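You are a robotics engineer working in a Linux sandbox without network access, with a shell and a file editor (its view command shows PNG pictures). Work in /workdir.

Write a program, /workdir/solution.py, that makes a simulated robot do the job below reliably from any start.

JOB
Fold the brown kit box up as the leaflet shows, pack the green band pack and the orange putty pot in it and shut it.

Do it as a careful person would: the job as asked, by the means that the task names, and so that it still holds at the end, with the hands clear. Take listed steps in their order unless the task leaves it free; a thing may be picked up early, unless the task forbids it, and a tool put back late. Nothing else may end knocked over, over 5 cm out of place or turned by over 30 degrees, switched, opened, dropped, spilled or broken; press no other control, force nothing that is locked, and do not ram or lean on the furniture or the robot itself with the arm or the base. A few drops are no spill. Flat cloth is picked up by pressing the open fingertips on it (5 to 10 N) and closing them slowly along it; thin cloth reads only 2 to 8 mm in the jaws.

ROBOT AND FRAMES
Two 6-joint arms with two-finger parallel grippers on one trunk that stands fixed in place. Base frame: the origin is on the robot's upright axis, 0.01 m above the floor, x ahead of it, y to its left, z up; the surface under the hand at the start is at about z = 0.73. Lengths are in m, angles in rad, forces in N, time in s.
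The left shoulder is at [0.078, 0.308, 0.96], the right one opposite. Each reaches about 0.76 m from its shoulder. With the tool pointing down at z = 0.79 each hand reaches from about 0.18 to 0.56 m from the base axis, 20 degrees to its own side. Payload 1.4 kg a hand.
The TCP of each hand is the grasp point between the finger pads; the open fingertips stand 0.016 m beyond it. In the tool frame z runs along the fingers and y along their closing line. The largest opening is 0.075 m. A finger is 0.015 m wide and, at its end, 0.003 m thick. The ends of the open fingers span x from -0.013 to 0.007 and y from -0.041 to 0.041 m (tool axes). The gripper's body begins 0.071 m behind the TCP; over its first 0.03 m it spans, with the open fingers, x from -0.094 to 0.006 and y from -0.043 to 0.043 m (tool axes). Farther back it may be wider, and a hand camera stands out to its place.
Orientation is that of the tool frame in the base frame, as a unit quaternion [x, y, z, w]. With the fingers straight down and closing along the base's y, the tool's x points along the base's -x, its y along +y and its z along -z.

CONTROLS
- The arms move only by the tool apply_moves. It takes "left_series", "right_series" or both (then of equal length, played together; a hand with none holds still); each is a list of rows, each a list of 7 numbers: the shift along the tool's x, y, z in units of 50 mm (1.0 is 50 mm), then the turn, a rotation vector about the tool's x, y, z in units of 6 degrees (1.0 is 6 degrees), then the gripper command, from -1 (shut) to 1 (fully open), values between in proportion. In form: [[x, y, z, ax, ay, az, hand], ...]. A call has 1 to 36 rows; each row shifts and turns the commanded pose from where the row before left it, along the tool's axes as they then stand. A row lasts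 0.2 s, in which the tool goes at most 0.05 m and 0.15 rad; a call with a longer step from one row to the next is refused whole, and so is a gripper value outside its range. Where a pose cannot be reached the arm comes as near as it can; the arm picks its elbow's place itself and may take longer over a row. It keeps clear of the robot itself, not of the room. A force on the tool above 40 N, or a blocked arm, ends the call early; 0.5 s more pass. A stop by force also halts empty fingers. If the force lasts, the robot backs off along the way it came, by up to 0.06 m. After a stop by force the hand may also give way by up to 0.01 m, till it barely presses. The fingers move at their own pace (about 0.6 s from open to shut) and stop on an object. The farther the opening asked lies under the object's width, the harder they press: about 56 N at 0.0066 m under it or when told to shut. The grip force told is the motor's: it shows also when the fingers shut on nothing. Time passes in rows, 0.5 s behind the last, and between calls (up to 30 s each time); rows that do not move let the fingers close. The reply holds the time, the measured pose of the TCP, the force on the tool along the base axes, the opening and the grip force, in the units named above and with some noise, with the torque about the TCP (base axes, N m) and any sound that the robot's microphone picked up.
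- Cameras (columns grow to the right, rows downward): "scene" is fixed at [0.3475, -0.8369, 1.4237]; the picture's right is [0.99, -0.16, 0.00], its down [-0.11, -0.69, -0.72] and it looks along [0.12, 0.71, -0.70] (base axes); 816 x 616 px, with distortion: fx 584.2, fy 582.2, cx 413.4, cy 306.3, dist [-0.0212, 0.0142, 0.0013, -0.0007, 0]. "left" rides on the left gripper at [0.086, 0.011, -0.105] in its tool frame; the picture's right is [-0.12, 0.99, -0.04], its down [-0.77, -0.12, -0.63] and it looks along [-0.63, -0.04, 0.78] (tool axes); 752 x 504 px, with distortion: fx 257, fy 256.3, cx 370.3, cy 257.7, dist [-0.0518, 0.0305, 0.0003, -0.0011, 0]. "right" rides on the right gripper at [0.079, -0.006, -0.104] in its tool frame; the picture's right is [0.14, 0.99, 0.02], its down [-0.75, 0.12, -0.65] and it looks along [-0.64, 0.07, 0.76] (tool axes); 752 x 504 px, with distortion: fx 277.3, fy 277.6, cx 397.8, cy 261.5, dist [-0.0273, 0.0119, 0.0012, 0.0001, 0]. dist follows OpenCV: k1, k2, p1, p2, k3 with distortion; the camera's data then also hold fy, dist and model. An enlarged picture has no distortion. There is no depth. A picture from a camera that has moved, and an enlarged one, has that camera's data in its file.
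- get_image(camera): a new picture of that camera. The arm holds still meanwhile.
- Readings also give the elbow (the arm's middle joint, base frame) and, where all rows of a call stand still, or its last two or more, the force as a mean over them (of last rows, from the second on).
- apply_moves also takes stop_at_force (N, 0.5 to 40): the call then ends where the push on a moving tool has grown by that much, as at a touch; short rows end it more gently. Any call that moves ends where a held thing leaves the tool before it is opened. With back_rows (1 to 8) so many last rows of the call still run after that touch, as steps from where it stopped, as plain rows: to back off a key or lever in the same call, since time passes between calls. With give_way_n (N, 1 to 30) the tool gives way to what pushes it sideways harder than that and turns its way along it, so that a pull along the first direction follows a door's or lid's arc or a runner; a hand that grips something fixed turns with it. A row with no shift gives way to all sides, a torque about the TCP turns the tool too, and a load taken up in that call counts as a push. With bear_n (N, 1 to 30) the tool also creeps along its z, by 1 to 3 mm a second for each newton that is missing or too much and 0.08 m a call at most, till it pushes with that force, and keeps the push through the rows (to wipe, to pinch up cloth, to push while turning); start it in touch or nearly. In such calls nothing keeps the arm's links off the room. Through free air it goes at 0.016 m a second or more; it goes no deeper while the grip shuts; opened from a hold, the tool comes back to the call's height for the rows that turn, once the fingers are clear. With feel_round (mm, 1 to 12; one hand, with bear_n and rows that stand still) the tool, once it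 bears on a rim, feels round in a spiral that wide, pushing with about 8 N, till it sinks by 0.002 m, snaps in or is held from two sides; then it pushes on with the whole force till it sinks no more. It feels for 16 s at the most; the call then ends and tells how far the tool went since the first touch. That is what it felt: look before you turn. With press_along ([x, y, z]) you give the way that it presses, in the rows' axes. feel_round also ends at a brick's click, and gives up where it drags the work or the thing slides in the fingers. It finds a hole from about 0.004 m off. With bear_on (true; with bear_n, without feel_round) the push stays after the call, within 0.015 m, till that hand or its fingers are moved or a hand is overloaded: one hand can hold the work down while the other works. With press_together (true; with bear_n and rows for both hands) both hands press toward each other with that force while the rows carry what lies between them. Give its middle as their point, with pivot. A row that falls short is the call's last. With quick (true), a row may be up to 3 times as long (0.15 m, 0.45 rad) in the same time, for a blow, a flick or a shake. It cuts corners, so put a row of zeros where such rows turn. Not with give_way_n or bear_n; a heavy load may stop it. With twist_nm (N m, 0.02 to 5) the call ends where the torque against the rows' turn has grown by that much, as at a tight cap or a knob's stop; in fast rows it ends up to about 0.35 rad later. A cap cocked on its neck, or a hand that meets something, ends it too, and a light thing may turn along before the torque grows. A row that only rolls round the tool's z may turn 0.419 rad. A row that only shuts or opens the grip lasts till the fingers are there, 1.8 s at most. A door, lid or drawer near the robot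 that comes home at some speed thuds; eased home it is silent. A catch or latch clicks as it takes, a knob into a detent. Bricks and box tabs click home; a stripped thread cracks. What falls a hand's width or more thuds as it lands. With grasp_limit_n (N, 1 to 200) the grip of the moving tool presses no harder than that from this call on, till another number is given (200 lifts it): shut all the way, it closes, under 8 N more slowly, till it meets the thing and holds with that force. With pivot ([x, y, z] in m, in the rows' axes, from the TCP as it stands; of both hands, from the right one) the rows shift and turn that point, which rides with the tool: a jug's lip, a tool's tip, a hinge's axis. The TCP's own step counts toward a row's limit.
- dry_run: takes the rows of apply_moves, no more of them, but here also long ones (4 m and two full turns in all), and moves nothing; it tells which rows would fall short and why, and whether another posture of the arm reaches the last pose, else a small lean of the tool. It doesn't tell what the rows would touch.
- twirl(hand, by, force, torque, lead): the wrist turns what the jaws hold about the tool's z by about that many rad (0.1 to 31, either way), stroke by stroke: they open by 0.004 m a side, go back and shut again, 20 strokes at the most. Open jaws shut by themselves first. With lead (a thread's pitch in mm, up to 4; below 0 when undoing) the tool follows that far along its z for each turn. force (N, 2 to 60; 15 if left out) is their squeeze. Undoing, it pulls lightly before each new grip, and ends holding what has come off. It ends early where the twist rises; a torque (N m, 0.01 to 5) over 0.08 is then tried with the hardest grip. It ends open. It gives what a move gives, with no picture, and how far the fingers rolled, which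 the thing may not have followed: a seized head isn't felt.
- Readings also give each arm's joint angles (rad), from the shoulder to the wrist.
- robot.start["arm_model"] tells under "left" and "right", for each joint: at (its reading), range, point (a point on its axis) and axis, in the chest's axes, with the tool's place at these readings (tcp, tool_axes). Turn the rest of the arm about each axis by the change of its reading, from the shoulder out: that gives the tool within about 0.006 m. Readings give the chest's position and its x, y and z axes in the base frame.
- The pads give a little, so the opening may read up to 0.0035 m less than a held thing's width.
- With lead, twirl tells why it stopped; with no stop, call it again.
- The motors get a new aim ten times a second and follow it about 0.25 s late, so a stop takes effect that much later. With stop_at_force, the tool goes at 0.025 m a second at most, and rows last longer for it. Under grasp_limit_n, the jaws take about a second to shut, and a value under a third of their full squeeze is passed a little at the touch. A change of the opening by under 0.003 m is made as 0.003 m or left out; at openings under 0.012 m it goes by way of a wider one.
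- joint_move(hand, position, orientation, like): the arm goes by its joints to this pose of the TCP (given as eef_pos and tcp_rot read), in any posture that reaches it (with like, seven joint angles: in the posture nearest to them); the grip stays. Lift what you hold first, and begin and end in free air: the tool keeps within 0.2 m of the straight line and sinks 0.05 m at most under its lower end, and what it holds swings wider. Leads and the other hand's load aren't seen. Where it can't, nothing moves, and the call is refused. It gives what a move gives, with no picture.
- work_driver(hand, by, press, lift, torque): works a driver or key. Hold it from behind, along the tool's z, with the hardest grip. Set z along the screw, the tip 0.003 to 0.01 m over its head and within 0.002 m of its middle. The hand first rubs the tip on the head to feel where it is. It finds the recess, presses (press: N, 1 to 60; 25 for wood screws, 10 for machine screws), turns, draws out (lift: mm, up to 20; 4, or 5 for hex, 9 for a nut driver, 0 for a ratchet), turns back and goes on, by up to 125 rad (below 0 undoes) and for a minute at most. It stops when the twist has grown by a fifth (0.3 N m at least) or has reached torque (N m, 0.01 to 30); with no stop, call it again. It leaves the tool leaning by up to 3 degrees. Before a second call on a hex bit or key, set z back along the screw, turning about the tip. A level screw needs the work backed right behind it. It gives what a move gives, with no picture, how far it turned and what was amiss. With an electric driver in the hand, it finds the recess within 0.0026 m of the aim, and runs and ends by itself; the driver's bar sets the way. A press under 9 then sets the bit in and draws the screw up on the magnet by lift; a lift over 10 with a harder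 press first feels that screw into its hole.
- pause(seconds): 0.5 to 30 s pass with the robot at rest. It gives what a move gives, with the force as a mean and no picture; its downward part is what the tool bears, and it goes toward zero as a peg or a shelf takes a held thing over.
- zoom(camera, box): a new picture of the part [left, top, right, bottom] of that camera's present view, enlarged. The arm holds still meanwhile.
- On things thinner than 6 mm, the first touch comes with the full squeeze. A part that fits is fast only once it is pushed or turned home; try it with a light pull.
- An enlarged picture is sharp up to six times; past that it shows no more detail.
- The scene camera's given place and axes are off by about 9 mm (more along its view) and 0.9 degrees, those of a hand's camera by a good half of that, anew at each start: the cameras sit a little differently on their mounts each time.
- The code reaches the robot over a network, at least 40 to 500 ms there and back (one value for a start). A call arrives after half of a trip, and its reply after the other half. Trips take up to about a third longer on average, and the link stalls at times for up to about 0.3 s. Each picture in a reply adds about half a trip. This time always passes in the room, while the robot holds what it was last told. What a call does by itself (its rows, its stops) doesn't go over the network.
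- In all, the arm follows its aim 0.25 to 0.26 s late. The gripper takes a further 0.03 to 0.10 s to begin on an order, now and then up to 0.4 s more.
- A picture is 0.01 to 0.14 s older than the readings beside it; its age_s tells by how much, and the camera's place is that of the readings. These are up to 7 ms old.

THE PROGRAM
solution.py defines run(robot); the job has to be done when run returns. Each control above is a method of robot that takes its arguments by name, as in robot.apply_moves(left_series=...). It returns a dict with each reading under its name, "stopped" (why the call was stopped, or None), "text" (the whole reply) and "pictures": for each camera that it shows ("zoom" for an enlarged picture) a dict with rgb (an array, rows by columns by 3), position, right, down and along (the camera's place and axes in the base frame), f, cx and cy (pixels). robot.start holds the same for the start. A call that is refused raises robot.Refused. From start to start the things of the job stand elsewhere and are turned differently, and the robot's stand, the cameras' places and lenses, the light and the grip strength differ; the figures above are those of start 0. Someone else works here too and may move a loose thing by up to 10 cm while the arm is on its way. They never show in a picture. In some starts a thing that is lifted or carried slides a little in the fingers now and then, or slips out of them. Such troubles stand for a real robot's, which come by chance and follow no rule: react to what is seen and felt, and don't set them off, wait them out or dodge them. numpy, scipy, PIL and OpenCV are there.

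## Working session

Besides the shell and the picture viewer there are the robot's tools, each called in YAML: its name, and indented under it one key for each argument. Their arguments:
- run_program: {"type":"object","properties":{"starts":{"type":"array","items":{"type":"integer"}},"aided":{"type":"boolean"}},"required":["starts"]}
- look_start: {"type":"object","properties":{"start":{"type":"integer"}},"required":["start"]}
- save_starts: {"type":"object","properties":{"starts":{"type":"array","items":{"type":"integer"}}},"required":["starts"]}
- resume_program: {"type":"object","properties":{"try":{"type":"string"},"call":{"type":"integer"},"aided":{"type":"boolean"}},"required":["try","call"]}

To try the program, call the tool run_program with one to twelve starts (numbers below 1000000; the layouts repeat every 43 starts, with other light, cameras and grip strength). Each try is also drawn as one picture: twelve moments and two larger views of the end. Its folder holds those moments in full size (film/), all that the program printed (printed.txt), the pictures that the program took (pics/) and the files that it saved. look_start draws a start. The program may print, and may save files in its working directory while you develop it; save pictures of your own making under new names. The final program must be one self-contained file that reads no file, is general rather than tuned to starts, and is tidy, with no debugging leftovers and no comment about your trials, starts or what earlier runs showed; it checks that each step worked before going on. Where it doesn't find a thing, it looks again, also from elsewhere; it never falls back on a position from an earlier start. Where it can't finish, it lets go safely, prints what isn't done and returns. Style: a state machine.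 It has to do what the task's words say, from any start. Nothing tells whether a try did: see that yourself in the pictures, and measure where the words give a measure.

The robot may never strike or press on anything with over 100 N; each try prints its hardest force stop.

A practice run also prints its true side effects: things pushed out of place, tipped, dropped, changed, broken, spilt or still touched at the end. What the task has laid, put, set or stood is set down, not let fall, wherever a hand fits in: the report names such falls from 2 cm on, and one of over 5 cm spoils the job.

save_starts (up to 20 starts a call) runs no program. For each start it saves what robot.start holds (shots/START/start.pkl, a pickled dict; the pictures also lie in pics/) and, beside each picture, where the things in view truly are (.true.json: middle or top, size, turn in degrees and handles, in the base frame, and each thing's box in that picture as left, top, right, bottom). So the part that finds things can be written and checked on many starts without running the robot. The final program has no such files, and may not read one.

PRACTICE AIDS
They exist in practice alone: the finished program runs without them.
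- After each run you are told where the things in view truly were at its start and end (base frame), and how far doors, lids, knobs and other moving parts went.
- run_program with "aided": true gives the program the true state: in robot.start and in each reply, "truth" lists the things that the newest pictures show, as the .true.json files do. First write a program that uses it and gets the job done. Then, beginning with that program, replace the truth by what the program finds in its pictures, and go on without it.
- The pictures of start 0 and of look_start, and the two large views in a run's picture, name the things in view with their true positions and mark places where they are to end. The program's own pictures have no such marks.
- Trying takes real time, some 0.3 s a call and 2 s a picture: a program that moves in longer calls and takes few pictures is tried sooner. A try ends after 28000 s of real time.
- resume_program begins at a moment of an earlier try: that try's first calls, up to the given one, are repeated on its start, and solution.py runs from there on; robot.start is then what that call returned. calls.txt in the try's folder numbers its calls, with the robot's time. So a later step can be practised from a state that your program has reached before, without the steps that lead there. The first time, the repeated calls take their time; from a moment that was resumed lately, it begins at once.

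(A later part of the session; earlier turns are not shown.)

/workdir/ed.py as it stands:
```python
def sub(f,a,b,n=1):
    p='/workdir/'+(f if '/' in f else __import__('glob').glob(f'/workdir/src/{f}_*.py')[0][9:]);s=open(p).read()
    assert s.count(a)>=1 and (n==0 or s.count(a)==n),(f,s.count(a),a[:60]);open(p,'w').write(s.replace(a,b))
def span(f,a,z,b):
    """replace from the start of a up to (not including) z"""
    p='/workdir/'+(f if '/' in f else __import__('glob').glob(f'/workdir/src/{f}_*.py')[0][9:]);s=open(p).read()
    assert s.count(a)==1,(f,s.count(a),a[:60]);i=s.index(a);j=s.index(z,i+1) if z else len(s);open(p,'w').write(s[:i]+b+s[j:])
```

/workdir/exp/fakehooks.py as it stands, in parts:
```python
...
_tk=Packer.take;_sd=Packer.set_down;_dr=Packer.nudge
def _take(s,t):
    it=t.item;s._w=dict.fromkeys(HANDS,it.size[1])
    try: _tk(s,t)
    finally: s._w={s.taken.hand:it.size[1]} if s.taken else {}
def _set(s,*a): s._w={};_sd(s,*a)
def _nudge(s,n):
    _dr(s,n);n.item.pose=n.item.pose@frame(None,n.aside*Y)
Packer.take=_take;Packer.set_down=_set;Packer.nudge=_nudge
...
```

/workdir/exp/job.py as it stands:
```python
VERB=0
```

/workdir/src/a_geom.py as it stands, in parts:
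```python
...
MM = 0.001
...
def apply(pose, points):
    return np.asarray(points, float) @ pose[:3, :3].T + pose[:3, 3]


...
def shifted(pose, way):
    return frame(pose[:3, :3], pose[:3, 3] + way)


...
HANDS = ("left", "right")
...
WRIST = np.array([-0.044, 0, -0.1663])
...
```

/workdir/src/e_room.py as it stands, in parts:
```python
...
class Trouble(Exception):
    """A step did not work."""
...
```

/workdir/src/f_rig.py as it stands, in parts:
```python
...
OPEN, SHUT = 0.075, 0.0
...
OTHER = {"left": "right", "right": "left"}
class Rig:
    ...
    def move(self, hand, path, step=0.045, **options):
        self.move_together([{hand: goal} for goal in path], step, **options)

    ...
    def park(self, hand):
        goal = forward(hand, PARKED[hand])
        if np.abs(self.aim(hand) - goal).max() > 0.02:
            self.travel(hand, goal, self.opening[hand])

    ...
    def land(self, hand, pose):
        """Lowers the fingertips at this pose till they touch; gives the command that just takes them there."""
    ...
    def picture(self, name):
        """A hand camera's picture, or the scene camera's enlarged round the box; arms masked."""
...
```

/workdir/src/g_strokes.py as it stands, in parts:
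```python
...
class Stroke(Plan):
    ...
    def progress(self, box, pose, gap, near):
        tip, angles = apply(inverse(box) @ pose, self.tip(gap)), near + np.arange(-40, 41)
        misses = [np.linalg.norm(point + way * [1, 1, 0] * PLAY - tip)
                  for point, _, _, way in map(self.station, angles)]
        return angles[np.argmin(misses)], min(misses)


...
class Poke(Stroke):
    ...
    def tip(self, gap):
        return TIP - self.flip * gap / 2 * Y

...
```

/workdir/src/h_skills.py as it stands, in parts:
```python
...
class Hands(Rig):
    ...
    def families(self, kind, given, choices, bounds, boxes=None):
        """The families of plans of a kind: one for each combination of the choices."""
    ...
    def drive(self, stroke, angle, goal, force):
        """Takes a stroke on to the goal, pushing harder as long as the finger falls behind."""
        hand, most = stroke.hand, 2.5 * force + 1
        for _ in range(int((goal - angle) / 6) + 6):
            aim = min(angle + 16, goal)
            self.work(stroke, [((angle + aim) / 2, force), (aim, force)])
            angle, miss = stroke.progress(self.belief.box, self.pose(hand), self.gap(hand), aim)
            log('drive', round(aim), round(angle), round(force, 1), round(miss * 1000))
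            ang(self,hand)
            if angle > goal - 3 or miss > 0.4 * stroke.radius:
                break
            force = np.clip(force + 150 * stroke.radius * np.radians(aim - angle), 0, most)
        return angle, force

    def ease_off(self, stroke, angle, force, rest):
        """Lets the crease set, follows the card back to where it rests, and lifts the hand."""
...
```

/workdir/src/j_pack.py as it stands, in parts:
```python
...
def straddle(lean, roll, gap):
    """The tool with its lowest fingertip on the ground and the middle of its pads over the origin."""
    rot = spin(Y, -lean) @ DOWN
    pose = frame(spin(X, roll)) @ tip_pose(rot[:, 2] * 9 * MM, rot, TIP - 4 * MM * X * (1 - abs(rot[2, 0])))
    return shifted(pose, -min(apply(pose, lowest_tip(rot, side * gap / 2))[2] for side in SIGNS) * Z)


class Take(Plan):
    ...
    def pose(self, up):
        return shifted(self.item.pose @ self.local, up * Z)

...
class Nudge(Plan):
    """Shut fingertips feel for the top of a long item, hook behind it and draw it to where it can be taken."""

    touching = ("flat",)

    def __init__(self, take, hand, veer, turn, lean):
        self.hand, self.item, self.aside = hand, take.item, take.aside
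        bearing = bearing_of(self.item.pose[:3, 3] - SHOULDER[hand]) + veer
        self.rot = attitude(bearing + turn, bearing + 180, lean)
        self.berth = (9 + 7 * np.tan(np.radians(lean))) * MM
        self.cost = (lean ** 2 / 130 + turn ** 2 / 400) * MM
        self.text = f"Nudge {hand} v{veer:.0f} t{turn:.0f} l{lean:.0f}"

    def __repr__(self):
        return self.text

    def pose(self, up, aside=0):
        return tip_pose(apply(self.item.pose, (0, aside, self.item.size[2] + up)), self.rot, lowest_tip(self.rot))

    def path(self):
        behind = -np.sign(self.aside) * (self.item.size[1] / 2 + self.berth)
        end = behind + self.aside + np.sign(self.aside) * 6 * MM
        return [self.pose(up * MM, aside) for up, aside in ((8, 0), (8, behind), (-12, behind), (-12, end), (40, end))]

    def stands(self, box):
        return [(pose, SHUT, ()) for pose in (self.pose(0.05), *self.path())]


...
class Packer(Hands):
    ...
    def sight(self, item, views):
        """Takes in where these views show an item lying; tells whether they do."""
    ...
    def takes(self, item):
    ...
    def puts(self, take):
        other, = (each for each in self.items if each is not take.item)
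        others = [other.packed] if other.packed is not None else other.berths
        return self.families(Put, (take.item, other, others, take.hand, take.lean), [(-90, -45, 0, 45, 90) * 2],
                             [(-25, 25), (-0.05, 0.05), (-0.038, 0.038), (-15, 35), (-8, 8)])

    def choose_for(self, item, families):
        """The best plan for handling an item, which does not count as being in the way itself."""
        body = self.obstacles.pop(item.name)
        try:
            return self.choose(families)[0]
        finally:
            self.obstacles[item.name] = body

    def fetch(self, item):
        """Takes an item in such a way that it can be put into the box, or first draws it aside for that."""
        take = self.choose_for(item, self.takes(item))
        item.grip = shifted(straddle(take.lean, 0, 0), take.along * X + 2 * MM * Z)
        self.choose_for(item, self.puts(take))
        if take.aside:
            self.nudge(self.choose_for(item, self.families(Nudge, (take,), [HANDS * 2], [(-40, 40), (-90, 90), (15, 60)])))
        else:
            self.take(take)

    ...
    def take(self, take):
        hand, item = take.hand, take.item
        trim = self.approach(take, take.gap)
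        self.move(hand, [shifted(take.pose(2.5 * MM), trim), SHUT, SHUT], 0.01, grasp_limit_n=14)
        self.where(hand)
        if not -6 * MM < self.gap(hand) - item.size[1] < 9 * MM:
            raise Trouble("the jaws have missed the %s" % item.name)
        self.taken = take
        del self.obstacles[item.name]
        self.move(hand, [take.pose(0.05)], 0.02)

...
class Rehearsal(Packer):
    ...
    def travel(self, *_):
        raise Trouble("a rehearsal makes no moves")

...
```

```bash
cd /workdir && cat > tmp/f4.py <<'EOF'
from ed import *
sub('h','''        return angle, force

    def ease_off''','''        return min(angle, goal), force

    def ease_off''')
span('j','    def fetch(self, item):','        self.move(hand, [shifted(take.pose(2.5','''    def way_to_fetch(self, item):
        """A plan that takes an item so that it can be put into the box, or first draws it aside for that."""
        take = self.choose_for(item, self.takes(item))
        item.grip = shifted(straddle(take.lean, 0, 0), take.along * X + 2 * MM * Z)
        self.choose_for(item, self.puts(take))
        if not take.aside:
            return take
        return self.choose_for(item, self.families(Nudge, (take,), [HANDS * 2], [(-40, 40), (-90, 90), (15, 60)]))

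    def fetch(self, item):
        """Takes or nudges an item; plans anew where the hand, once over it, sees it lie elsewhere."""
        for _ in range(3):
            plan = self.way_to_fetch(item)
            hand, expected = plan.hand, plan.pose(0.05)
            self.park(OTHER[hand])
            self.travel(hand, expected, plan.gap)
            if not self.sight(item, [self.picture(hand)]):
                break
            if np.linalg.norm(apply(plan.pose(0.05), WRIST) - apply(expected, WRIST)) < 0.02:
                trim = (self.land(hand, plan.pose(0)) - plan.pose(0))[:3, 3]
                return self.nudge(plan, trim) if plan.aside else self.take(plan, trim)
        raise Trouble("the %s is no longer where it was" % item.name)

    def nudge(self, nudge, trim):
        self.move(nudge.hand, [shifted(pose, trim) for pose in nudge.path()], 0.006)

    def take(self, take, trim):
        hand, item = take.hand, take.item
''')
sub('j','''to where it can be taken."""

    touching = ("flat",)''','''to where it can be taken."""

    touching, gap = ("flat",), SHUT''')
EOF
cat ed.py; PYTHONPATH=. python3 tmp/f4.py; grep -n -A12 "def take(self" src/j_pack.py; ./FK 10 14
```

```text
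def sub(f,a,b,n=1):
    p='/workdir/'+(f if '/' in f else __import__('glob').glob(f'/workdir/src/{f}_*.py')[0][9:]);s=open(p).read()
    assert s.count(a)>=1 and (n==0 or s.count(a)==n),(f,s.count(a),a[:60]);open(p,'w').write(s.replace(a,b))
def span(f,a,z,b):
    """replace from the start of a up to (not including) z"""
    p='/workdir/'+(f if '/' in f else __import__('glob').glob(f'/workdir/src/{f}_*.py')[0][9:]);s=open(p).read()
    assert s.count(a)==1,(f,s.count(a),a[:60]);i=s.index(a);j=s.index(z,i+1) if z else len(s);open(p,'w').write(s[:i]+b+s[j:])
202:    def take(self, take, trim):
203-        hand, item = take.hand, take.item
204-        self.move(hand, [shifted(take.pose(2.5 * MM), trim), SHUT, SHUT], 0.01, grasp_limit_n=14)
205-        self.where(hand)
206-        if not -6 * MM < self.gap(hand) - item.size[1] < 9 * MM:
207-            raise Trouble("the jaws have missed the %s" % item.name)
208-        self.taken = take
209-        del self.obstacles[item.name]
210-        self.move(hand, [take.pose(0.05)], 0.02)
211-
212-    def carrying(self, hand):
213-        return bool(self.taken) and self.taken.hand == hand and self.gap(hand) > self.taken.item.size[1] / 2
214-
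10 cpu66 t835 n381 short0 shifts5
Not done: creasing the lid's wings and flap, and all that follows it (the near wing panel does not stay folded).
14 cpu67 t823 n380 short0 shifts3
Prise-r-near:4(3) Push-l-inner:3(2) 
Tuck-r-far:2(2) Tuck-l-near:2(1) Clasp-l-inner:0(1) 
```

```bash
cd /workdir && grep -E "drive|planned.*wing" tmp/fake14/log.txt | tail -42 | cut -c1-100 | tr '\n' ';' | cut -c1-1500
```

```text
#273 drive 76 106 2.7 3;#274 drive 122 116 0.0 2;#275 drive 132 136 0.6 1;#276 drive 152 152 0.2 1;#277 drive 168 206 0.2 0;#280 planned Prise right near wing at1 f-1 p-15 g69 Hold left [ -13. -176.] lean [-4. 30.] x [-1.   ;#297 planned Push right near wing at-14 f-1 p-29 g75 Hold left [ -13. -176.] lean [-4. 30.] x [-1.  ;#303 drive 76 99 2.7 2;#304 drive 115 116 0.4 1;#305 drive 132 132 0.3 1;#306 drive 148 149 0.3 1;#307 drive 165 166 0.2 1;#308 drive 172 197 0.1 0;#311 planned Push right near wing at-9 f-1 p-17 g40 Hold left [  35. -161.] lean [-8. 33.] x [-0.4  ;#321 drive 96 125 2.7 8;#322 drive 141 138 0.0 2;#323 drive 154 154 0.3 1;#324 drive 170 202 0.3 1;#327 planned Push right near wing at3 f-1 p-17 g40 Hold left [  35. -161.] lean [-8. 33.] x [-0.4  0;#332 drive 85 117 2.7 5;#333 drive 133 129 0.0 2;#334 drive 145 146 0.4 1;#335 drive 162 162 0.3 1;#336 drive 172 173 0.3 1;#339 planned Push right near wing at3 f-1 p-19 g40 Hold left [  35. -161.] lean [-8. 33.] x [-0.4  0;#344 drive 80 111 2.7 3;#345 drive 127 122 0.0 2;#346 drive 138 140 0.5 1;#347 drive 156 156 0.3 1;#348 drive 172 173 0.3 1;#351 planned Push right near wing at3 f-1 p-19 g40 Hold left [  35. -161.] lean [-8. 33.] x [-0.4  0;#356 drive 80 111 2.7 3;#357 drive 127 122 0.0 2;#358 drive 138 140 0.5 1;#359 drive 156 156 0.3 1;#360 drive 172 173 0.3 1;#363 planned Push right near wing at3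 f-1 p-19 g40 Hold left [  35. -161.] lean [-8. 33.] x [-0.4  0;#368 drive 80 111 2.7 3;#369 drive 127 122 0.0 2;#
```

```bash
cd /workdir && grep -n "solution\|src" fake.py | head -5; cat > tmp/f5.py <<'EOF'
from ed import *
sub('g','''self.tip(gap)), near + np.arange(-40, 41)''','''self.tip(gap)), near + np.arange(-40, 21)''')
EOF
PYTHONPATH=. python3 tmp/f5.py; ./mk exp/job.py; ./FK 10 14
```

```text
1:"""offline kinematic stand-in: python3 fake.py starts... (uses solution.py); no physics, no vision"""
8:    G={'__name__':'sol'};exec(compile(open('/workdir/solution.py').read(),'/workdir/solution.py','exec'),G)
10 cpu76 t954 n390 short0 shifts6
   run:2989 > main:2996 > run:2654 > pack:2897 > perform:2754 > fetch:2503 TypeError: _take() takes 2 positional arguments but 3 were given
14 cpu104 t896 n381 short0 shifts6
   run:2989 > main:2996 > run:2654 > pack:2897 > perform:2754 > fetch:2503 TypeError: _take() takes 2 positional arguments but 3 were given
Prise-r-near:4(3) Tuck-r-far:8(2) Push-l-inner:2(1) 
Tuck-r-far:8(5) Tuck-l-near:5(2) Push-l-inner:1(1) Clasp-l-inner:2(3) Push-r-flap:0(1) 
```

```bash
cd /workdir && sed -i 's/def _take(s,t):/def _take(s,t,m):/; s/_tk(s,t)/_tk(s,t,m)/; s/def _nudge(s,n):/def _nudge(s,n,m):/; s/_dr(s,n);/_dr(s,n,m);/' exp/fakehooks.py && ./FK 10 14; ./mk exp/job.py
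```

```text
10 cpu81 t1166 n443 short0 shifts7
14 cpu113 t1030 n422 short0 shifts7
Prise-r-near:4(3) Tuck-r-far:8(2) Push-l-inner:2(1) Take-r-green:0(1) Take-r-green:1(1) Poke-r-lid:2(4) 
Tuck-r-far:8(5) Tuck-l-near:5(2) Push-l-inner:1(1) Clasp-l-inner:2(3) Push-r-flap:0(1) Poke-r-lid:4(3) 
```

run_program:
  starts: [2,4,6,8,9,13]
  aided: true

```text
start 2: the program ran to its end; ended at 1503 s after 763 calls; force stops 0; side effects: kit box left side is still touched; kit band is still touched; picture: runs/085_start2/film.png
truly, at the start (base frame, m): brown kit box middle [0.436, -0.22, 0.733], turned -158.0 degrees; green band pack middle [0.61, 0.029, 0.751], turned -65.0 degrees; brown kit box inside top [0.436, -0.222, 0.735], turned -158.0 degrees; orange putty pot middle [0.621, -0.087, 0.754], turned -177.0 degrees; brown kit box right side middle [0.326, -0.264, 0.733], turned to 0.0 degrees (shut 90.0, open 0.0); blue lead middle [0.455, 0.391, 0.745]; brown kit box right back ear middle [0.366, -0.364, 0.734], turned to 0.3 degrees (shut 90.0, open 0.0); red lead middle [0.457, 0.36, 0.745]; brown kit box back wall middle [0.476, -0.321, 0.734], turned to 0.3 degrees (shut 90.0, open 0.0); black lead middle [0.459, 0.328, 0.745]; blue plug middle [0.227, 0.376, 0.749], turned 93.0 degrees; brown kit box right front ear middle [0.286, -0.164, 0.733], turned to 0.3 degrees (shut 90.0, open 0.0); yellow lead middle [0.461, 0.298, 0.745]; brown kit box front wall middle [0.396, -0.12, 0.733], turned to 0.1 degrees (shut 90.0, open 0.0); red plug middle [0.229, 0.345, 0.749], turned -85.0 degrees; black plug middle [0.231, 0.314, 0.749], turned 93.0 degrees
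truly, at the end (base frame, m): brown kit box middle [0.453, -0.057, 0.833], turned 6.0 degrees; green band pack middle [0.34, -0.082, 0.847], turned 96.0 degrees; brown kit box inside top [0.453, -0.056, 0.834], turned 6.0 degrees; orange putty pot middle [0.416, -0.06, 0.849], turned 1.0 degrees; brown kit box left side middle [0.363, -0.069, 0.866], turned to 88.5 degrees (shut 90.0, open 0.0); brown kit box left front ear middle [0.401, -0.143, 0.86], turned to 89.9 degrees (shut 90.0, open 0.0); brown kit box left back ear middle [0.384, 0.012, 0.868], turned to 91.4 degrees (shut 90.0, open 0.0); brown kit box inner wall middle [0.463, -0.133, 0.857], turned to 100.7 degrees (shut 90.0, open 0.0); brown kit box front wall middle [0.464, -0.139, 0.855], turned to 89.6 degrees (shut 90.0, open 0.0); brown kit box wall top middle [0.465, -0.137, 0.882], turned to 78.4 degrees (shut 90.0, open 0.0); brown kit box back wall middle [0.443, 0.045, 0.854], turned to 36.1 degrees (shut 90.0, open 0.0); brown kit box left lid wing middle [0.36, 0.084, 0.953], turned to 97.5 degrees (shut 90.0, open 0.0); brown kit box right back ear middle [0.508, 0.026, 0.859], turned to 90.7 degrees (shut 90.0, open 0.0); brown kit box right side middle [0.546, -0.048, 0.853], turned to 89.5 degrees (shut 90.0, open 0.0); brown kit box lid middle [0.441, 0.108, 0.933], turned to 16.7 degrees (shut 90.0, open 0.0); suction unit middle [0.339, 0.171, 0.79], turned -176.0 degrees
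truly, parts that move: brown kit box right side turns from 90 (shut) to 0 (open) degrees: 0 at the start, 0 to 146.5 on the way, 89.5 at the end; brown kit box right back ear turns from 90 (shut) to 0 (open) degrees: 0.3 at the start, -27.9 to 156.9 on the way, 90.7 at the end; brown kit box back wall turns from 90 (shut) to 0 (open) degrees: 0.3 at the start, -3.4 to 84.9 on the way, 36.1 at the end; brown kit box right front ear turns from 90 (shut) to 0 (open) degrees: 0.3 at the start, -27.9 to 140.3 on the way, 89.6 at the end; brown kit box front wall turns from 90 (shut) to 0 (open) degrees: 0.1 at the start, 0 to 92.5 on the way, 89.6 at the end; brown kit box wall top turns from 90 (shut) to 0 (open) degrees: 0 at the start, -0.3 to 81.6 on the way, 78.4 at the end; brown kit box right lid wing turns from 90 (shut) to 0 (open) degrees: 0 at the start, 0 to 163.7 on the way, 94.9 at the end; brown kit box lid turns from 90 (shut) to 0 (open) degrees: 0.9 at the start, -0.1 to 41.4 on the way, 16.7 at the end
Not done: packing the band pack and the putty pot, and all that follows it (the box does not look as expected).

start 4: the program ran to its end; ended at 1494 s after 698 calls; force stops 0; side effects: none; picture: runs/085_start4/film.png
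truly, at the start (base frame, m): brown kit box middle [0.43, -0.198, 0.734], turned -163.0 degrees; green band pack middle [0.607, 0.01, 0.751], turned -83.0 degrees; brown kit box inside top [0.43, -0.2, 0.735], turned -163.0 degrees; orange putty pot middle [0.64, -0.081, 0.754], turned -60.0 degrees; blue plug middle [0.235, 0.346, 0.749], turned 92.0 degrees; brown kit box right side middle [0.317, -0.234, 0.734], turned to 0.0 degrees (shut 90.0, open 0.0); red plug middle [0.237, 0.315, 0.749], turned -86.0 degrees; brown kit box right front ear middle [0.285, -0.131, 0.734], turned to -0.0 degrees (shut 90.0, open 0.0); black plug middle [0.238, 0.284, 0.749], turned 92.0 degrees; brown kit box right back ear middle [0.35, -0.336, 0.734], turned to 0.0 degrees (shut 90.0, open 0.0); brown kit box front wall middle [0.397, -0.095, 0.734], turned to -0.0 degrees (shut 90.0, open 0.0); yellow plug middle [0.24, 0.253, 0.749], turned 92.0 degrees; brown kit box wall top middle [0.388, -0.067, 0.734], turned to -0.0 degrees (shut 90.0, open 0.0); brown kit box back wall middle [0.462, -0.302, 0.734], turned to -0.0 degrees (shut 90.0, open 0.0); blue lead middle [0.463, 0.359, 0.745]; green plug middle [0.242, 0.222, 0.749], turned 93.0 degrees
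truly, at the end (base frame, m): brown kit box middle [0.387, -0.109, 0.734], turned 174.0 degrees; green band pack middle [0.362, -0.116, 0.744], turned 119.0 degrees; brown kit box inside top [0.387, -0.111, 0.735], turned 174.0 degrees; orange putty pot middle [0.426, -0.116, 0.747], turned -126.0 degrees; blue shorts middle [0.436, -0.661, 0.765], its own corners (two of the hem, then the upper outer ends) [[0.384, -0.655, 0.734], [0.397, -0.774, 0.734], [0.506, -0.781, 0.737], [0.523, -0.63, 0.735]], the middle of its top edge [0.458, -0.738, 0.734], 19% lying open; blue lead middle [0.463, 0.359, 0.745]; red lead middle [0.465, 0.328, 0.745]; brown kit box right back ear middle [0.317, -0.18, 0.76], turned to 90.3 degrees (shut 90.0, open 0.0); brown kit box back wall middle [0.378, -0.191, 0.761], turned to 88.2 degrees (shut 90.0, open 0.0); suction unit middle [0.346, 0.14, 0.791], turned -177.0 degrees; electrotherapy board middle [0.47, 0.237, 0.737], turned -177.0 degrees; brown kit box lid middle [0.386, -0.116, 0.786], turned to 92.2 degrees (shut 90.0, open 0.0); brown kit box right lid wing middle [0.301, -0.103, 0.766], turned to 93.5 degrees (shut 90.0, open 0.0); brown kit box right side middle [0.296, -0.099, 0.761], turned to 90.2 degrees (shut 90.0, open 0.0)
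truly, parts that move: brown kit box right side turns from 90 (shut) to 0 (open) degrees: 0 at the start, 0 to 148.1 on the way, 90.2 at the end; brown kit box right front ear turns from 90 (shut) to 0 (open) degrees: -0 at the start, -33.4 to 125.6 on the way, 89.6 at the end; brown kit box right back ear turns from 90 (shut) to 0 (open) degrees: 0 at the start, -33.4 to 155.1 on the way, 90.3 at the end; brown kit box front wall turns from 90 (shut) to 0 (open) degrees: -0 at the start, -1.7 to 92.8 on the way, 89.6 at the end; brown kit box wall top turns from 90 (shut) to 0 (open) degrees: -0 at the start, -0.3 to 81.6 on the way, 79.3 at the end; brown kit box back wall turns from 90 (shut) to 0 (open) degrees: -0 at the start, -3.7 to 90.5 on the way, 88.2 at the end; brown kit box inner wall turns from 90 (shut) to 0 (open) degrees: -0 at the start, -0 to 119.3 on the way, 99.8 at the end; brown kit box left side turns from 90 (shut) to 0 (open) degrees: 0 at the start, 0 to 141.7 on the way, 89.3 at the end

start 6: the program ran to its end; ended at 933 s after 447 calls; force stops 0; side effects: none; picture: runs/085_start6/film.png
truly, at the start (base frame, m): brown kit box middle [0.45, -0.13, 0.744], turned 175.0 degrees; green band pack middle [0.682, 0.009, 0.761], turned 100.0 degrees; brown kit box inside top [0.45, -0.132, 0.745], turned 175.0 degrees; orange putty pot middle [0.656, -0.105, 0.764], turned -60.0 degrees; suction unit middle [0.395, 0.186, 0.801], turned -178.0 degrees; brown kit box right back ear middle [0.324, -0.228, 0.744], turned to 0.0 degrees (shut 90.0, open 0.0); brown kit box right lid wing middle [0.326, -0.335, 0.744], turned to 0.0 degrees (shut 90.0, open 0.0); brown kit box right side middle [0.332, -0.121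, 0.744], turned to 0.0 degrees (shut 90.0, open 0.0); brown kit box right front ear middle [0.341, -0.013, 0.744], turned to -0.0 degrees (shut 90.0, open 0.0); brown kit box back wall middle [0.442, -0.238, 0.744], turned to -0.0 degrees (shut 90.0, open 0.0); green plug middle [0.293, 0.27, 0.759], turned 92.0 degrees; brown kit box lid middle [0.434, -0.34, 0.744], turned to 0.0 degrees (shut 90.0, open 0.0); brown kit box inner wall middle [0.463, 0.037, 0.744], turned to -0.0 degrees (shut 90.0, open 0.0); brown kit box wall top middle [0.461, 0.008, 0.744], turned to -0.0 degrees (shut 90.0, open 0.0); yellow plug middle [0.291, 0.301, 0.759], turned 91.0 degrees; brown kit box front wall middle [0.459, -0.022, 0.744], turned to -0.0 degrees (shut 90.0, open 0.0)
truly, at the end (base frame, m): brown kit box middle [0.392, -0.131, 0.744], turned 173.0 degrees; green band pack middle [0.682, 0.009, 0.761], turned 100.0 degrees; brown kit box inside top [0.392, -0.133, 0.745], turned 173.0 degrees; orange putty pot middle [0.656, -0.105, 0.764], turned -60.0 degrees; blue plug middle [0.287, 0.394, 0.759], turned 91.0 degrees; red plug middle [0.289, 0.363, 0.759], turned -86.0 degrees; brown kit box lid flap middle [0.355, -0.439, 0.744], turned to 0.0 degrees (shut 90.0, open 0.0); black plug middle [0.29, 0.332, 0.759], turned 92.0 degrees; brown kit box right lid wing middle [0.26, -0.332, 0.744], turned to 0.1 degrees (shut 90.0, open 0.0); brown kit box lid middle [0.367, -0.341, 0.744], turned to -0.0 degrees (shut 90.0, open 0.0); blue shorts middle [0.473, -0.616, 0.775], its own corners (two of the hem, then the upper outer ends) [[0.422, -0.61, 0.743], [0.434, -0.728, 0.744], [0.543, -0.737, 0.747], [0.562, -0.586, 0.745]], the middle of its top edge [0.495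, -0.694, 0.744], 19% lying open; brown kit box left lid wing middle [0.473, -0.357, 0.744], turned to 0.6 degrees (shut 90.0, open 0.0); blue lead middle [0.516, 0.404, 0.755]; brown kit box right back ear middle [0.318, -0.201, 0.774], turned to 91.6 degrees (shut 90.0, open 0.0); brown kit box back wall middle [0.379, -0.239, 0.744], turned to -0.0 degrees (shut 90.0, open 0.0); red lead middle [0.517, 0.372, 0.755]
truly, parts that move: brown kit box right back ear turns from 90 (shut) to 0 (open) degrees: 0 at the start, -29.7 to 157.6 on the way, 91.6 at the end; brown kit box right lid wing turns from 90 (shut) to 0 (open) degrees: 0 at the start, 0 to 0.1 on the way, 0.1 at the end; brown kit box right side turns from 90 (shut) to 0 (open) degrees: 0 at the start, 0 to 147.3 on the way, 82.9 at the end; brown kit box right front ear turns from 90 (shut) to 0 (open) degrees: -0 at the start, -29.8 to 141 on the way, 82 at the end; brown kit box back wall turns from 90 (shut) to 0 (open) degrees: -0 at the start, -0.6 to 1.7 on the way, -0 at the end; brown kit box lid turns from 90 (shut) to 0 (open) degrees: 0 at the start, 0 to 0.2 on the way, -0 at the end; brown kit box inner wall turns from 90 (shut) to 0 (open) degrees: -0 at the start, -0 to 111.5 on the way, 31.5 at the end; brown kit box wall top turns from 90 (shut) to 0 (open) degrees: -0 at the start, -0.3 to 75.6 on the way, 21.4 at the end
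Not done: rolling the front wall over till its tabs click, and all that follows it (the front wall does not stay up).

start 8: the program ran to its end; ended at 1580 s after 598 calls; force stops 0; side effects: none; picture: runs/085_start8/film.png
truly, at the start (base frame, m): brown kit box middle [0.279, -0.178, 0.744], turned 166.0 degrees; green band pack middle [0.519, -0.016, 0.761], turned 83.0 degrees; brown kit box inside top [0.279, -0.18, 0.745], turned 166.0 degrees; orange putty pot middle [0.52, -0.129, 0.764], turned -70.0 degrees; blue plug middle [0.22, 0.37, 0.759], turned 82.0 degrees; red plug middle [0.216, 0.339, 0.759], turned -95.0 degrees; black plug middle [0.213, 0.309, 0.759], turned 83.0 degrees; yellow plug middle [0.209, 0.278, 0.759], turned 82.0 degrees; blue lead middle [0.447, 0.344, 0.755]; red lead middle [0.443, 0.313, 0.755]; green plug middle [0.206, 0.247, 0.759], turned 83.0 degrees; black lead middle [0.44, 0.282, 0.755]; yellow lead middle [0.437, 0.252, 0.755]; brown kit box back wall middle [0.253, -0.283, 0.744], turned to -0.0 degrees (shut 90.0, open 0.0); suction unit middle [0.294, 0.148, 0.801], turned 173.0 degrees; green lead middle [0.433, 0.221, 0.755]
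truly, at the end (base frame, m): brown kit box middle [0.355, -0.185, 0.744], turned 177.0 degrees; green band pack middle [0.521, -0.016, 0.761], turned 84.0 degrees; brown kit box inside top [0.355, -0.187, 0.746], turned 177.0 degrees; orange putty pot middle [0.522, -0.129, 0.764], turned -69.0 degrees; blue plug middle [0.22, 0.37, 0.759], turned 82.0 degrees; brown kit box lid flap middle [0.337, -0.494, 0.744], turned to 0.0 degrees (shut 90.0, open 0.0); brown kit box right lid wing middle [0.235, -0.393, 0.744], turned to 0.6 degrees (shut 90.0, open 0.0); brown kit box lid middle [0.343, -0.396, 0.744], turned to -0.0 degrees (shut 90.0, open 0.0); blue shorts middle [0.245, -0.656, 0.775], its own corners (two of the hem, then the upper outer ends) [[0.195, -0.642, 0.744], [0.188, -0.761, 0.744], [0.294, -0.786, 0.747], [0.337, -0.641, 0.746]], the middle of its top edge [0.254, -0.736, 0.744], 19% lying open; brown kit box right back ear middle [0.282, -0.256, 0.776], turned to 96.1 degrees (shut 90.0, open 0.0); blue lead middle [0.447, 0.344, 0.755]; brown kit box left lid wing middle [0.45, -0.405, 0.744], turned to 0.4 degrees (shut 90.0, open 0.0); brown kit box back wall middle [0.349, -0.293, 0.744], turned to -0.0 degrees (shut 90.0, open 0.0); brown kit box left back ear middle [0.417, -0.263, 0.775], turned to 97.7 degrees (shut 90.0, open 0.0); brown kit box right side middle [0.257, -0.18, 0.77], turned to 77.3 degrees (shut 90.0, open 0.0); suction unit middle [0.294, 0.148, 0.801], turned 173.0 degrees
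truly, parts that move: brown kit box back wall turns from 90 (shut) to 0 (open) degrees: -0 at the start, -2.1 to 1.8 on the way, -0 at the end; brown kit box left back ear turns from 90 (shut) to 0 (open) degrees: 0 at the start, -18 to 165.5 on the way, 97.7 at the end; brown kit box lid turns from 90 (shut) to 0 (open) degrees: 0 at the start, -0.9 to 1.2 on the way, -0 at the end; brown kit box left side turns from 90 (shut) to 0 (open) degrees: 0 at the start, 0 to 142.7 on the way, 81.3 at the end; brown kit box left lid wing turns from 90 (shut) to 0 (open) degrees: 0 at the start, 0 to 0.5 on the way, 0.4 at the end; brown kit box right side turns from 90 (shut) to 0 (open) degrees: 0 at the start, 0 to 144.6 on the way, 77.3 at the end; brown kit box front wall turns from 90 (shut) to 0 (open) degrees: -0 at the start, -0.1 to 91.6 on the way, 23.2 at the end; brown kit box wall top turns from 90 (shut) to 0 (open) degrees: -0 at the start, -0.3 to 75.2 on the way, 21.2 at the end
Not done: rolling the front wall over till its tabs click, and all that follows it (the front wall does not stay up).

start 9: the program ran to its end; ended at 1728 s after 759 calls; force stops 0; side effects: none; picture: runs/085_start9/film.png
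truly, at the start (base frame, m): brown kit box middle [0.403, -0.193, 0.746], turned -178.0 degrees; green band pack middle [0.657, 0.011, 0.764], turned -90.0 degrees; brown kit box inside top [0.403, -0.195, 0.748], turned -178.0 degrees; orange putty pot middle [0.635, -0.112, 0.767], turned -140.0 degrees; blue plug middle [0.31, 0.4, 0.762], turned 86.0 degrees; red plug middle [0.308, 0.369, 0.762], turned -92.0 degrees; black plug middle [0.307, 0.338, 0.762], turned 86.0 degrees; yellow plug middle [0.305, 0.307, 0.762], turned 86.0 degrees; brown kit box right side middle [0.284, -0.197, 0.746], turned to 0.0 degrees (shut 90.0, open 0.0); brown kit box right back ear middle [0.288, -0.304, 0.746], turned to -0.0 degrees (shut 90.0, open 0.0); green plug middle [0.303, 0.276, 0.762], turned 86.0 degrees; brown kit box back wall middle [0.406, -0.302, 0.746], turned to 0.0 degrees (shut 90.0, open 0.0); brown kit box right front ear middle [0.282, -0.089, 0.746], turned to 0.0 degrees (shut 90.0, open 0.0); brown kit box front wall middle [0.4, -0.085, 0.746], turned to 0.0 degrees (shut 90.0, open 0.0); brown kit box right lid wing middle [0.301, -0.411, 0.747], turned to -0.0 degrees (shut 90.0, open 0.0); brown kit box wall top middle [0.399, -0.055, 0.746], turned to 0.0 degrees (shut 90.0, open 0.0)
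truly, at the end (base frame, m): brown kit box middle [0.401, -0.129, 0.746], turned 174.0 degrees; green band pack middle [0.657, 0.011, 0.764], turned -90.0 degrees; brown kit box inside top [0.401, -0.131, 0.748], turned 174.0 degrees; orange putty pot middle [0.635, -0.112, 0.767], turned -140.0 degrees; brown kit box lid flap middle [0.372, -0.438, 0.746], turned to 0.0 degrees (shut 90.0, open 0.0); brown kit box right lid wing middle [0.274, -0.333, 0.747], turned to 0.4 degrees (shut 90.0, open 0.0); blue shorts middle [0.4, -0.622, 0.777], its own corners (two of the hem, then the upper outer ends) [[0.35, -0.604, 0.746], [0.344, -0.732, 0.746], [0.451, -0.754, 0.75], [0.492, -0.611, 0.748]], the middle of its top edge [0.408, -0.703, 0.746], 19% lying open; brown kit box lid middle [0.381, -0.34, 0.746], turned to 0.0 degrees (shut 90.0, open 0.0); brown kit box left lid wing middle [0.488, -0.353, 0.747], turned to 0.4 degrees (shut 90.0, open 0.0); brown kit box right back ear middle [0.332, -0.202, 0.773], turned to 89.0 degrees (shut 90.0, open 0.0); brown kit box back wall middle [0.391, -0.237, 0.746], turned to -0.0 degrees (shut 90.0, open 0.0); blue lead middle [0.538, 0.387, 0.758]; suction unit middle [0.397, 0.183, 0.803], turned 177.0 degrees; red lead middle [0.537, 0.356, 0.758]; brown kit box left back ear middle [0.456, -0.211, 0.773], turned to 94.3 degrees (shut 90.0, open 0.0); black lead middle [0.535, 0.324, 0.758]
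truly, parts that move: brown kit box right side turns from 90 (shut) to 0 (open) degrees: 0 at the start, 0 to 144.2 on the way, 89.7 at the end; brown kit box right back ear turns from 90 (shut) to 0 (open) degrees: -0 at the start, -22.3 to 154 on the way, 89 at the end; brown kit box back wall turns from 90 (shut) to 0 (open) degrees: 0 at the start, -12.6 to 2.3 on the way, -0 at the end; brown kit box right front ear turns from 90 (shut) to 0 (open) degrees: 0 at the start, -22.3 to 139.1 on the way, 89.6 at the end; brown kit box front wall turns from 90 (shut) to 0 (open) degrees: 0 at the start, 0 to 92.6 on the way, 89.5 at the end; brown kit box right lid wing turns from 90 (shut) to 0 (open) degrees: -0 at the start, -0 to 0.5 on the way, 0.4 at the end; brown kit box wall top turns from 90 (shut) to 0 (open) degrees: 0 at the start, -0.3 to 89.9 on the way, 89.9 at the end; brown kit box lid turns from 90 (shut) to 0 (open) degrees: 0.5 at the start, -4.8 to 1.9 on the way, 0 at the end
Not done: rolling the front wall over till its tabs click, and all that follows it (the front wall does not lift).

start 13: the program ran to its end; ended at 1807 s after 815 calls; force stops 0; side effects: none; picture: runs/085_start13/film.png
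truly, at the start (base frame, m): brown kit box middle [0.397, -0.136, 0.74], turned 145.0 degrees; green band pack middle [0.637, 0.04, 0.758], turned -50.0 degrees; brown kit box inside top [0.396, -0.137, 0.742], turned 145.0 degrees; orange putty pot middle [0.635, -0.067, 0.761], turned -7.0 degrees; brown kit box back wall middle [0.335, -0.225, 0.74], turned to -0.0 degrees (shut 90.0, open 0.0); blue plug middle [0.256, 0.432, 0.756], turned 90.0 degrees; red plug middle [0.256, 0.401, 0.756], turned -88.0 degrees; brown kit box right back ear middle [0.239, -0.157, 0.74], turned to 0.0 degrees (shut 90.0, open 0.0); black plug middle [0.257, 0.37, 0.756], turned 90.0 degrees; brown kit box right side middle [0.299, -0.069, 0.74], turned to 0.0 degrees (shut 90.0, open 0.0); yellow plug middle [0.257, 0.339, 0.756], turned 90.0 degrees; brown kit box left back ear middle [0.433, -0.291, 0.74], turned to 0.0 degrees (shut 90.0, open 0.0); brown kit box lid middle [0.277, -0.31, 0.74], turned to -0.0 degrees (shut 90.0, open 0.0); brown kit box left side middle [0.494, -0.203, 0.74], turned to -0.0 degrees (shut 90.0, open 0.0); green plug middle [0.258, 0.308, 0.756], turned 91.0 degrees; brown kit box right lid wing middle [0.186, -0.251, 0.74], turned to 0.0 degrees (shut 90.0, open 0.0)
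truly, at the end (base frame, m): brown kit box middle [0.367, -0.027, 0.74], turned 179.0 degrees; green band pack middle [0.333, -0.02, 0.751], turned -97.0 degrees; brown kit box inside top [0.367, -0.028, 0.742], turned 179.0 degrees; orange putty pot middle [0.401, -0.028, 0.754], turned -57.0 degrees; blue plug middle [0.256, 0.432, 0.756], turned 90.0 degrees; red plug middle [0.256, 0.401, 0.756], turned -88.0 degrees; black plug middle [0.257, 0.37, 0.756], turned 90.0 degrees; blue shorts middle [0.415, -0.582, 0.772], its own corners (two of the hem, then the upper outer ends) [[0.364, -0.574, 0.74], [0.372, -0.694, 0.74], [0.481, -0.705, 0.744], [0.504, -0.555, 0.742]], the middle of its top edge [0.434, -0.66, 0.74], 19% lying open; blue lead middle [0.484, 0.436, 0.752]; suction unit middle [0.358, 0.222, 0.797], turned -179.0 degrees; red lead middle [0.485, 0.405, 0.752]; black lead middle [0.486, 0.373, 0.752]; electrotherapy board middle [0.486, 0.314, 0.744], turned -179.0 degrees; brown kit box lid flap middle [0.365, -0.112, 0.953], turned to 21.1 degrees (shut 90.0, open 0.0); brown kit box lid middle [0.365, -0.132, 0.857], turned to 46.9 degrees (shut 90.0, open 0.0); brown kit box right lid wing middle [0.279, -0.11, 0.858], turned to 92.7 degrees (shut 90.0, open 0.0)
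truly, parts that move: brown kit box back wall turns from 90 (shut) to 0 (open) degrees: -0 at the start, -0.5 to 90.5 on the way, 50.6 at the end; brown kit box right back ear turns from 90 (shut) to 0 (open) degrees: 0 at the start, -27.9 to 156 on the way, 89.5 at the end; brown kit box right side turns from 90 (shut) to 0 (open) degrees: 0 at the start, 0 to 146.6 on the way, 90 at the end; brown kit box left back ear turns from 90 (shut) to 0 (open) degrees: 0 at the start, -21.1 to 159.3 on the way, 91.2 at the end; brown kit box lid turns from 90 (shut) to 0 (open) degrees: -0 at the start, -0.2 to 84.3 on the way, 46.9 at the end; brown kit box left side turns from 90 (shut) to 0 (open) degrees: -0 at the start, -0 to 143.8 on the way, 89.1 at the end; brown kit box right lid wing turns from 90 (shut) to 0 (open) degrees: 0 at the start, 0 to 160.8 on the way, 92.7 at the end; brown kit box front wall turns from 90 (shut) to 0 (open) degrees: -0 at the start, -0.1 to 91.9 on the way, 89.6 at the end
Not done: shutting the lid, and all that follows it (the box does not look as expected).
```

```bash
cd /workdir; ./S 085
```

```text
2 sides@21 ears@186 front@285 wings@406 back@588 pack@651 [#730 box does not look as expected] [#734 box does not look as expected] [#738 box does not look as expected] [#742 box does not look as expected] [#746 box does not look as expected] [#750 box does not look as expected] [#754 box does not look as expected] [#758 box does not look as expected] [#762 box does not look as expected] Not done: packing the band pack and the putty pot, and all that follows it (the box does not look as expected).
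4 sides@20 ears@153 front@276 wings@396 back@553 pack@613 shut@659 check@690 None@697 
6 sides@20 ears@135 front@268 [#367 left hand's way is barred] Not done: rolling the front wall over till its tabs click, and all that follows it (the front wall does not stay up).
8 sides@21 ears@179 front@329 [#478 tabs have not clicked] [#556 box does not look as expected] Not done: rolling the front wall over till its tabs click, and all that follows it (the front wall does not stay up).
9 sides@21 uncover@91 sides@113 uncover@113 sides@136 ears@209 front@322 [#481 tabs have not clicked] [#638 tabs have not clicked] [#749 box does not look as expected] Not done: rolling the front wall over till its tabs click, and all that follows it (the front wall does not lift).
13 sides@20 ears@148 front@268 wings@385 back@579 pack@641 [#690 green band pack has slipped out of jaws] shut@723 [#757 hands have no room for next step] [#769 box does not look as expected] [#778 box does not look as expected] [#787 box does not look as expected] [#796 box does not look as expected] [#805 box does not look as expected] [#814 box does not look as expected] Not done: shutting the lid, and all that follows it (the box does not look as expected).
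```

```bash
cd /workdir && cat A L; W=150 ./A 085:6 268 447
```

```text
#!/bin/bash
# compact angles log
./L "$@" -v | grep -v -E ' drive | stand |planned' | sed -E 's/ A front=([0-9]+) rim=([0-9]+) inner=([0-9]+)/ @\1\/\2\/\3/; s/ \[[0-9]+ -?[0-9]+\] -?[0-9]+ d/ d/; s/ t[0-9.]+ / /; s/TEXT stopped.*left the tool.*/released/' | cut -c1-150 | awk '/ @/{printf " %s", substr($0,index($0,"@")+1);next}{printf "\n%s",$0}END{print ""}'
#!/usr/bin/env python3
"""compact log: ./L [rundir-prefix] [from-call] [to-call]"""
import sys,glob,re
a=sys.argv[1:];V='-v' in a;a=[x for x in a if x!='-v']
if a and ':' in a[0]: a[0]=a[0].replace(':','_start')
d=sorted(glob.glob('/workdir/runs/'+(a[0] if a and a[0]!='.' else '')+('' if a and '_' in a[0] else '*')))[-1]
lo=int(a[1]) if len(a)>1 else 0;hi=int(a[2]) if len(a)>2 else 1e9
out=[];n=0
for l in open(d+'/log.txt').read().split('\n'):
    m=re.match(r'#(\d+) (.*)',l)
    if m: n=int(m[1])
    if not lo<=n<=hi or not V and (' tip ' in l or ' drive ' in l or ' stand ' in l and float(l.split()[-2])>0) or 'Peer' in l or re.search(r' felt -?[01]\.',l) or re.match(r'\s*[~^]+$',l) or l.startswith('    '): continue
    l=re.sub(r'\s+',' ',l).replace('[ ','[').replace(' ]',']').replace('. ',' ').replace('.]',']')
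    if not V: l=re.sub(r' Hold .*|planned | x \[.*?\]','',l)
    if m and m[2].startswith('CK') and out: out[-1]+=' CK'+(m[1] if not out[-1].startswith('#'+m[1]+' ') else '')
    elif m and re.match(r't[\d.]+ ?(\w+=|$)',m[2]) and out: out[-1]+=' '+' '.join(m[2].split()[1:])
    elif m and m[2].startswith('drive') and out and ' drive' in out[-1]: out[-1]+=' |'+m[2][5:]
    elif l.startswith(' File'): out[-1]+=' >'+l.split(' in ')[-1]+':'+l.split('line ')[1].split(',')[0]
    else: out.append(l[:260])
if not V:
    def dull(l):
        m=re.match(r'#\d+ fit \w+ ([\d.]+) \S+ \S+ \S+( d \S+ \S+ \S+ \S+)? *$',l);return m and float(m[1])>.6
    out=[re.sub(r' \[\d+ -?\d+\] -?\d+ d',' d',l) for l in out if not dull(l)]
print(d);print('\n'.join(out))

/workdir/runs/085_start6
#268 fit lr 0.89 d [-7 -3 -0] 0 
#268 item green 0.72 [674 6 752] 100
#268 item orang 1.0 [651 -109 752] 0 CK
#270 fit r 0.86 d [-7 -3 0] 0 
#276 right tip [-3 -33.6 -0.6] lag [-1 -0.7 4] F [-0.8 -1.3 9.3] gap 0.0 39.2 tilt [-0.3 -2.6]
#277 right tip [-2.4 -35.8 -1.2] lag [-16.9 1.4 12.7] F [0.9 -0 27.8] gap 0.0 38.4 tilt [-0.6 -2.4]
#279 fit l 0.84 d [-6 0 0] 0 
#285 left tip [-4.2 173.6 -1.1] lag [-0.3 0.9 3.5] F [2 -0.5 6.8] gap 49.0 0.0 tilt [0.7 6.7]
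#285 felt 2.0
#290 left tip [-3.6 159.2 1.2] lag [-13.4 42.4 -7.5] F [-5.5 11.6 4] gap 49.9 5.1 tilt [0.2 7.2]
#293 left tip [5.3 107 56.1] lag [-0.8 2 0.7] F [-5.3 3.2 0.8] gap 49.0 0.0 tilt [-1.7 12]
#296 fit l 0.88 d [-6 1 0] 0 front=3/-0 rim=6~5/12 inner=4~5/1 CK
#300 fit r 0.89 d [-9 -2 0] 0 rim=6~5/12
#305 right tip [-4.7 -59.5 -0.4] lag [-2.2 1 2.2] F [-3.7 -2 9] gap 0.0 39.3 tilt [-3.3 -8.2]
#306 right tip [-6.7 -62.7 -1.7] lag [8.6 28.7 15.4] F [0.7 0.6 22.6] gap 0.0 39.2 tilt [-3.3 -7.2]
#308 fit l 0.84 d [-9 1 1] 0 rim=6~5/12
#311 lowered 1
#312 left tip [6.7 135.6 43.8] lag [-2.9 17.1 -6.3] F [1.3 4.4 -0.6] gap 44.4 2.5 tilt [-9.5 7.7]
#318 left tip [6.1 40.8 85] lag [0.4 2.4 1.5] F [-6.4 7.4 1.2] gap 44.2 0.5 tilt [-9.6 8]
#321 fit l 0.72 d [-8 -1 1] 0 front=39/38 rim=20~5/30 inner=14~5/5 CK
#323 fit l 0.70 d [-8 -1 1] 0 rim=20~5/30 inner=14~5/5
#326 lowered 3
#327 left tip [28 93 70.5] lag [4.1 3.3 3.6] F [0.2 0.5 4.2] gap 49.2 0.1 tilt [-10.9 13.3] 75/52/11 near=79 far=76 nfe=86 ffe=85 92/48/50 near=84 far=85 nfe=104 ffe=108
#339 left tip [29 80.9 66] lag [2.9 -0.5 -2.7] F [6.8 -4.4 0.2] gap 53.4 0.1 tilt [-10.9 15.1]
#350 released 88/76/86 near=88 far=88 nfe=89 ffe=89
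#354 left tip [25.2 75.9 29.2] lag [5 -2.1 -2.6] F [-0.5 0.9 -5] gap 8.7 39.1 tilt [-11.5 1.5] 90/69/111 near=88 far=88 nfe=90 ffe=90
#359 fit r 0.75 d [-5 -6 -1] 0 tilt1 rim=57/70 inner=122/110
#365 right tip [-6.3 60.5 2.4] lag [3.1 2.6 6.1] F [-1.6 -1.6 6.5] gap 0.0 38.7 tilt [-30.5 -33.1]
#366 right tip [-22.1 69.9 -5.3] lag [29.7 31.7 41.5] F [1.2 -0.7 13] gap 0.0 38.6 tilt [-27.2 -32.3]
#367 roomiest 6.4 20 Hold left [17 75] lean [-12 9] x [-0.7 -0.7] Hold right [-15 60] lean [-30 -33] x [-0.8 0.5]
#367 TROUBLE the left hand's way is barred
#377 fit lr 0.81 d [-5 -4 1] 1 front=54/52 rim=31~5/42 inner=77~4/66 ffe=78~3/83
#377 item green 1.0 [677 4 753] 100
#377 item orang 1.0 [656 -109 753] 0
#377 roomiest 15.2 1 Grip right far at5 f-1 p5 g0
#379 fit r 0.60 d [-5 -5 1] 1 rim=33~5/42 inner=75~4/66 ffe=78~3/83
#380 right tip [90.2 -7.4 24.6] lag [-1.3 -1.9 -1.5] F [6.8 5 -1.7] gap 9.4 0.0 tilt [0.3 -4.4]
#381 left tip [-169.5 554.5 243.7] lag [0.1 2.8 -0.2] F [1.8 2.8 2.4] gap 74.5 0.1 tilt [-9.4 -9.7]
#381 right tip [100.1 -54 26.2] lag [-3.2 -1.9 -2] F [7.1 3.5 -2.1] gap 2.3 28.8 tilt [0.7 -4.2]
#384 fit rs 0.77 d [-5 -2 1] 0 rim=37~4/42 inner=71~4/66 ffe=78/83
#386 fit r 0.80 d [-7 -2 1] 0 rim=37~4/42 inner=71~4/66 ffe=78/83
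#391 right tip [-0 -61 1.7] lag [-1 -1.1 3.5] F [-1.5 -2.3 8.5] gap 0.0 38.5 tilt [-3.3 -18.1]
#392 right tip [-1 -63.9 -0.9] lag [8.2 31.6 20.8] F [0.5 0.2 20.5] gap 0.0 38.1 tilt [-3.7 -17.3]
#394 fit l 0.85 d [-7 -2 1] 0 rim=37~4/42 inner=70~4/66 ffe=78/83
#397 lowered 3
#400 A front=0 rim=-0 inner=0 near=88 far=84 nfe=82 ffe=77
#402 fit l 0.87 d [-8 -1 1] -1 front=11/12 rim=19~5/12 inner=12~10/18 CK
#404 fit l 0.85 d [-8 -0 1] 0 rim=18~4/12 inner=12~4/18
#407 lowered 3
#408 left tip [13.2 121 47.9] lag [-0.6 0.8 0] F [3.5 -1.3 0.2] gap 41.6 0.0 tilt [-10 11.4]
#413 left tip [10.4 43.4 85] lag [0.9 2 1.8] F [-6 7.9 -0.6] gap 41.6 0.5 tilt [-10.1 7.7]
#416 fit l 0.63 d [-7 -0 1] 0 front=23/24 rim=35~5/22 inner=19~5/32 near=89/85 far=83/79 CK
#418 fit l 0.63 d [-7 -1 1] 0 rim=36~4/22 inner=19~4/32 near=89/85 far=83/79
#421 lowered 2
#421 left tip [7.7 133.6 57.9] lag [-0.7 0.9 2.4] F [-0.5 0.5 2.4] gap 41.6 0.0 tilt [-9.5 6.8]
#425 left tip [12 41.1 83.9] lag [1.9 1.2 0.5] F [-6.6 5.2 -1.2] gap 41.6 0.2 tilt [-10.2 7.7]
#428 fit l 0.76 d [-7 -0 1] 0 front=11/12 rim=26~5/15 inner=11~5/22 near=89/84 far=83/77 CK
#430 fit l 0.71 d [-6 -0 1] 0 rim=26~4/15 inner=12~4/22 near=89/84 far=83/77
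#433 lowered 2
#434 left tip [12.1 119.3 45.9] lag [-2.1 3 -2.8] F [-0.4 2.6 -1.1] gap 49.7 0.5 tilt [-10.4 11.1]
#439 left tip [10.8 40.7 85.5] lag [1.1 2 1.7] F [-7 6.9 -0.3] gap 49.7 0.5 tilt [-10.5 7.4]
#443 fit l 0.63 d [-7 -1 1] 0 front=23/24 rim=35~5/22 inner=19~5/32 near=89/83 far=83/77 CK
```

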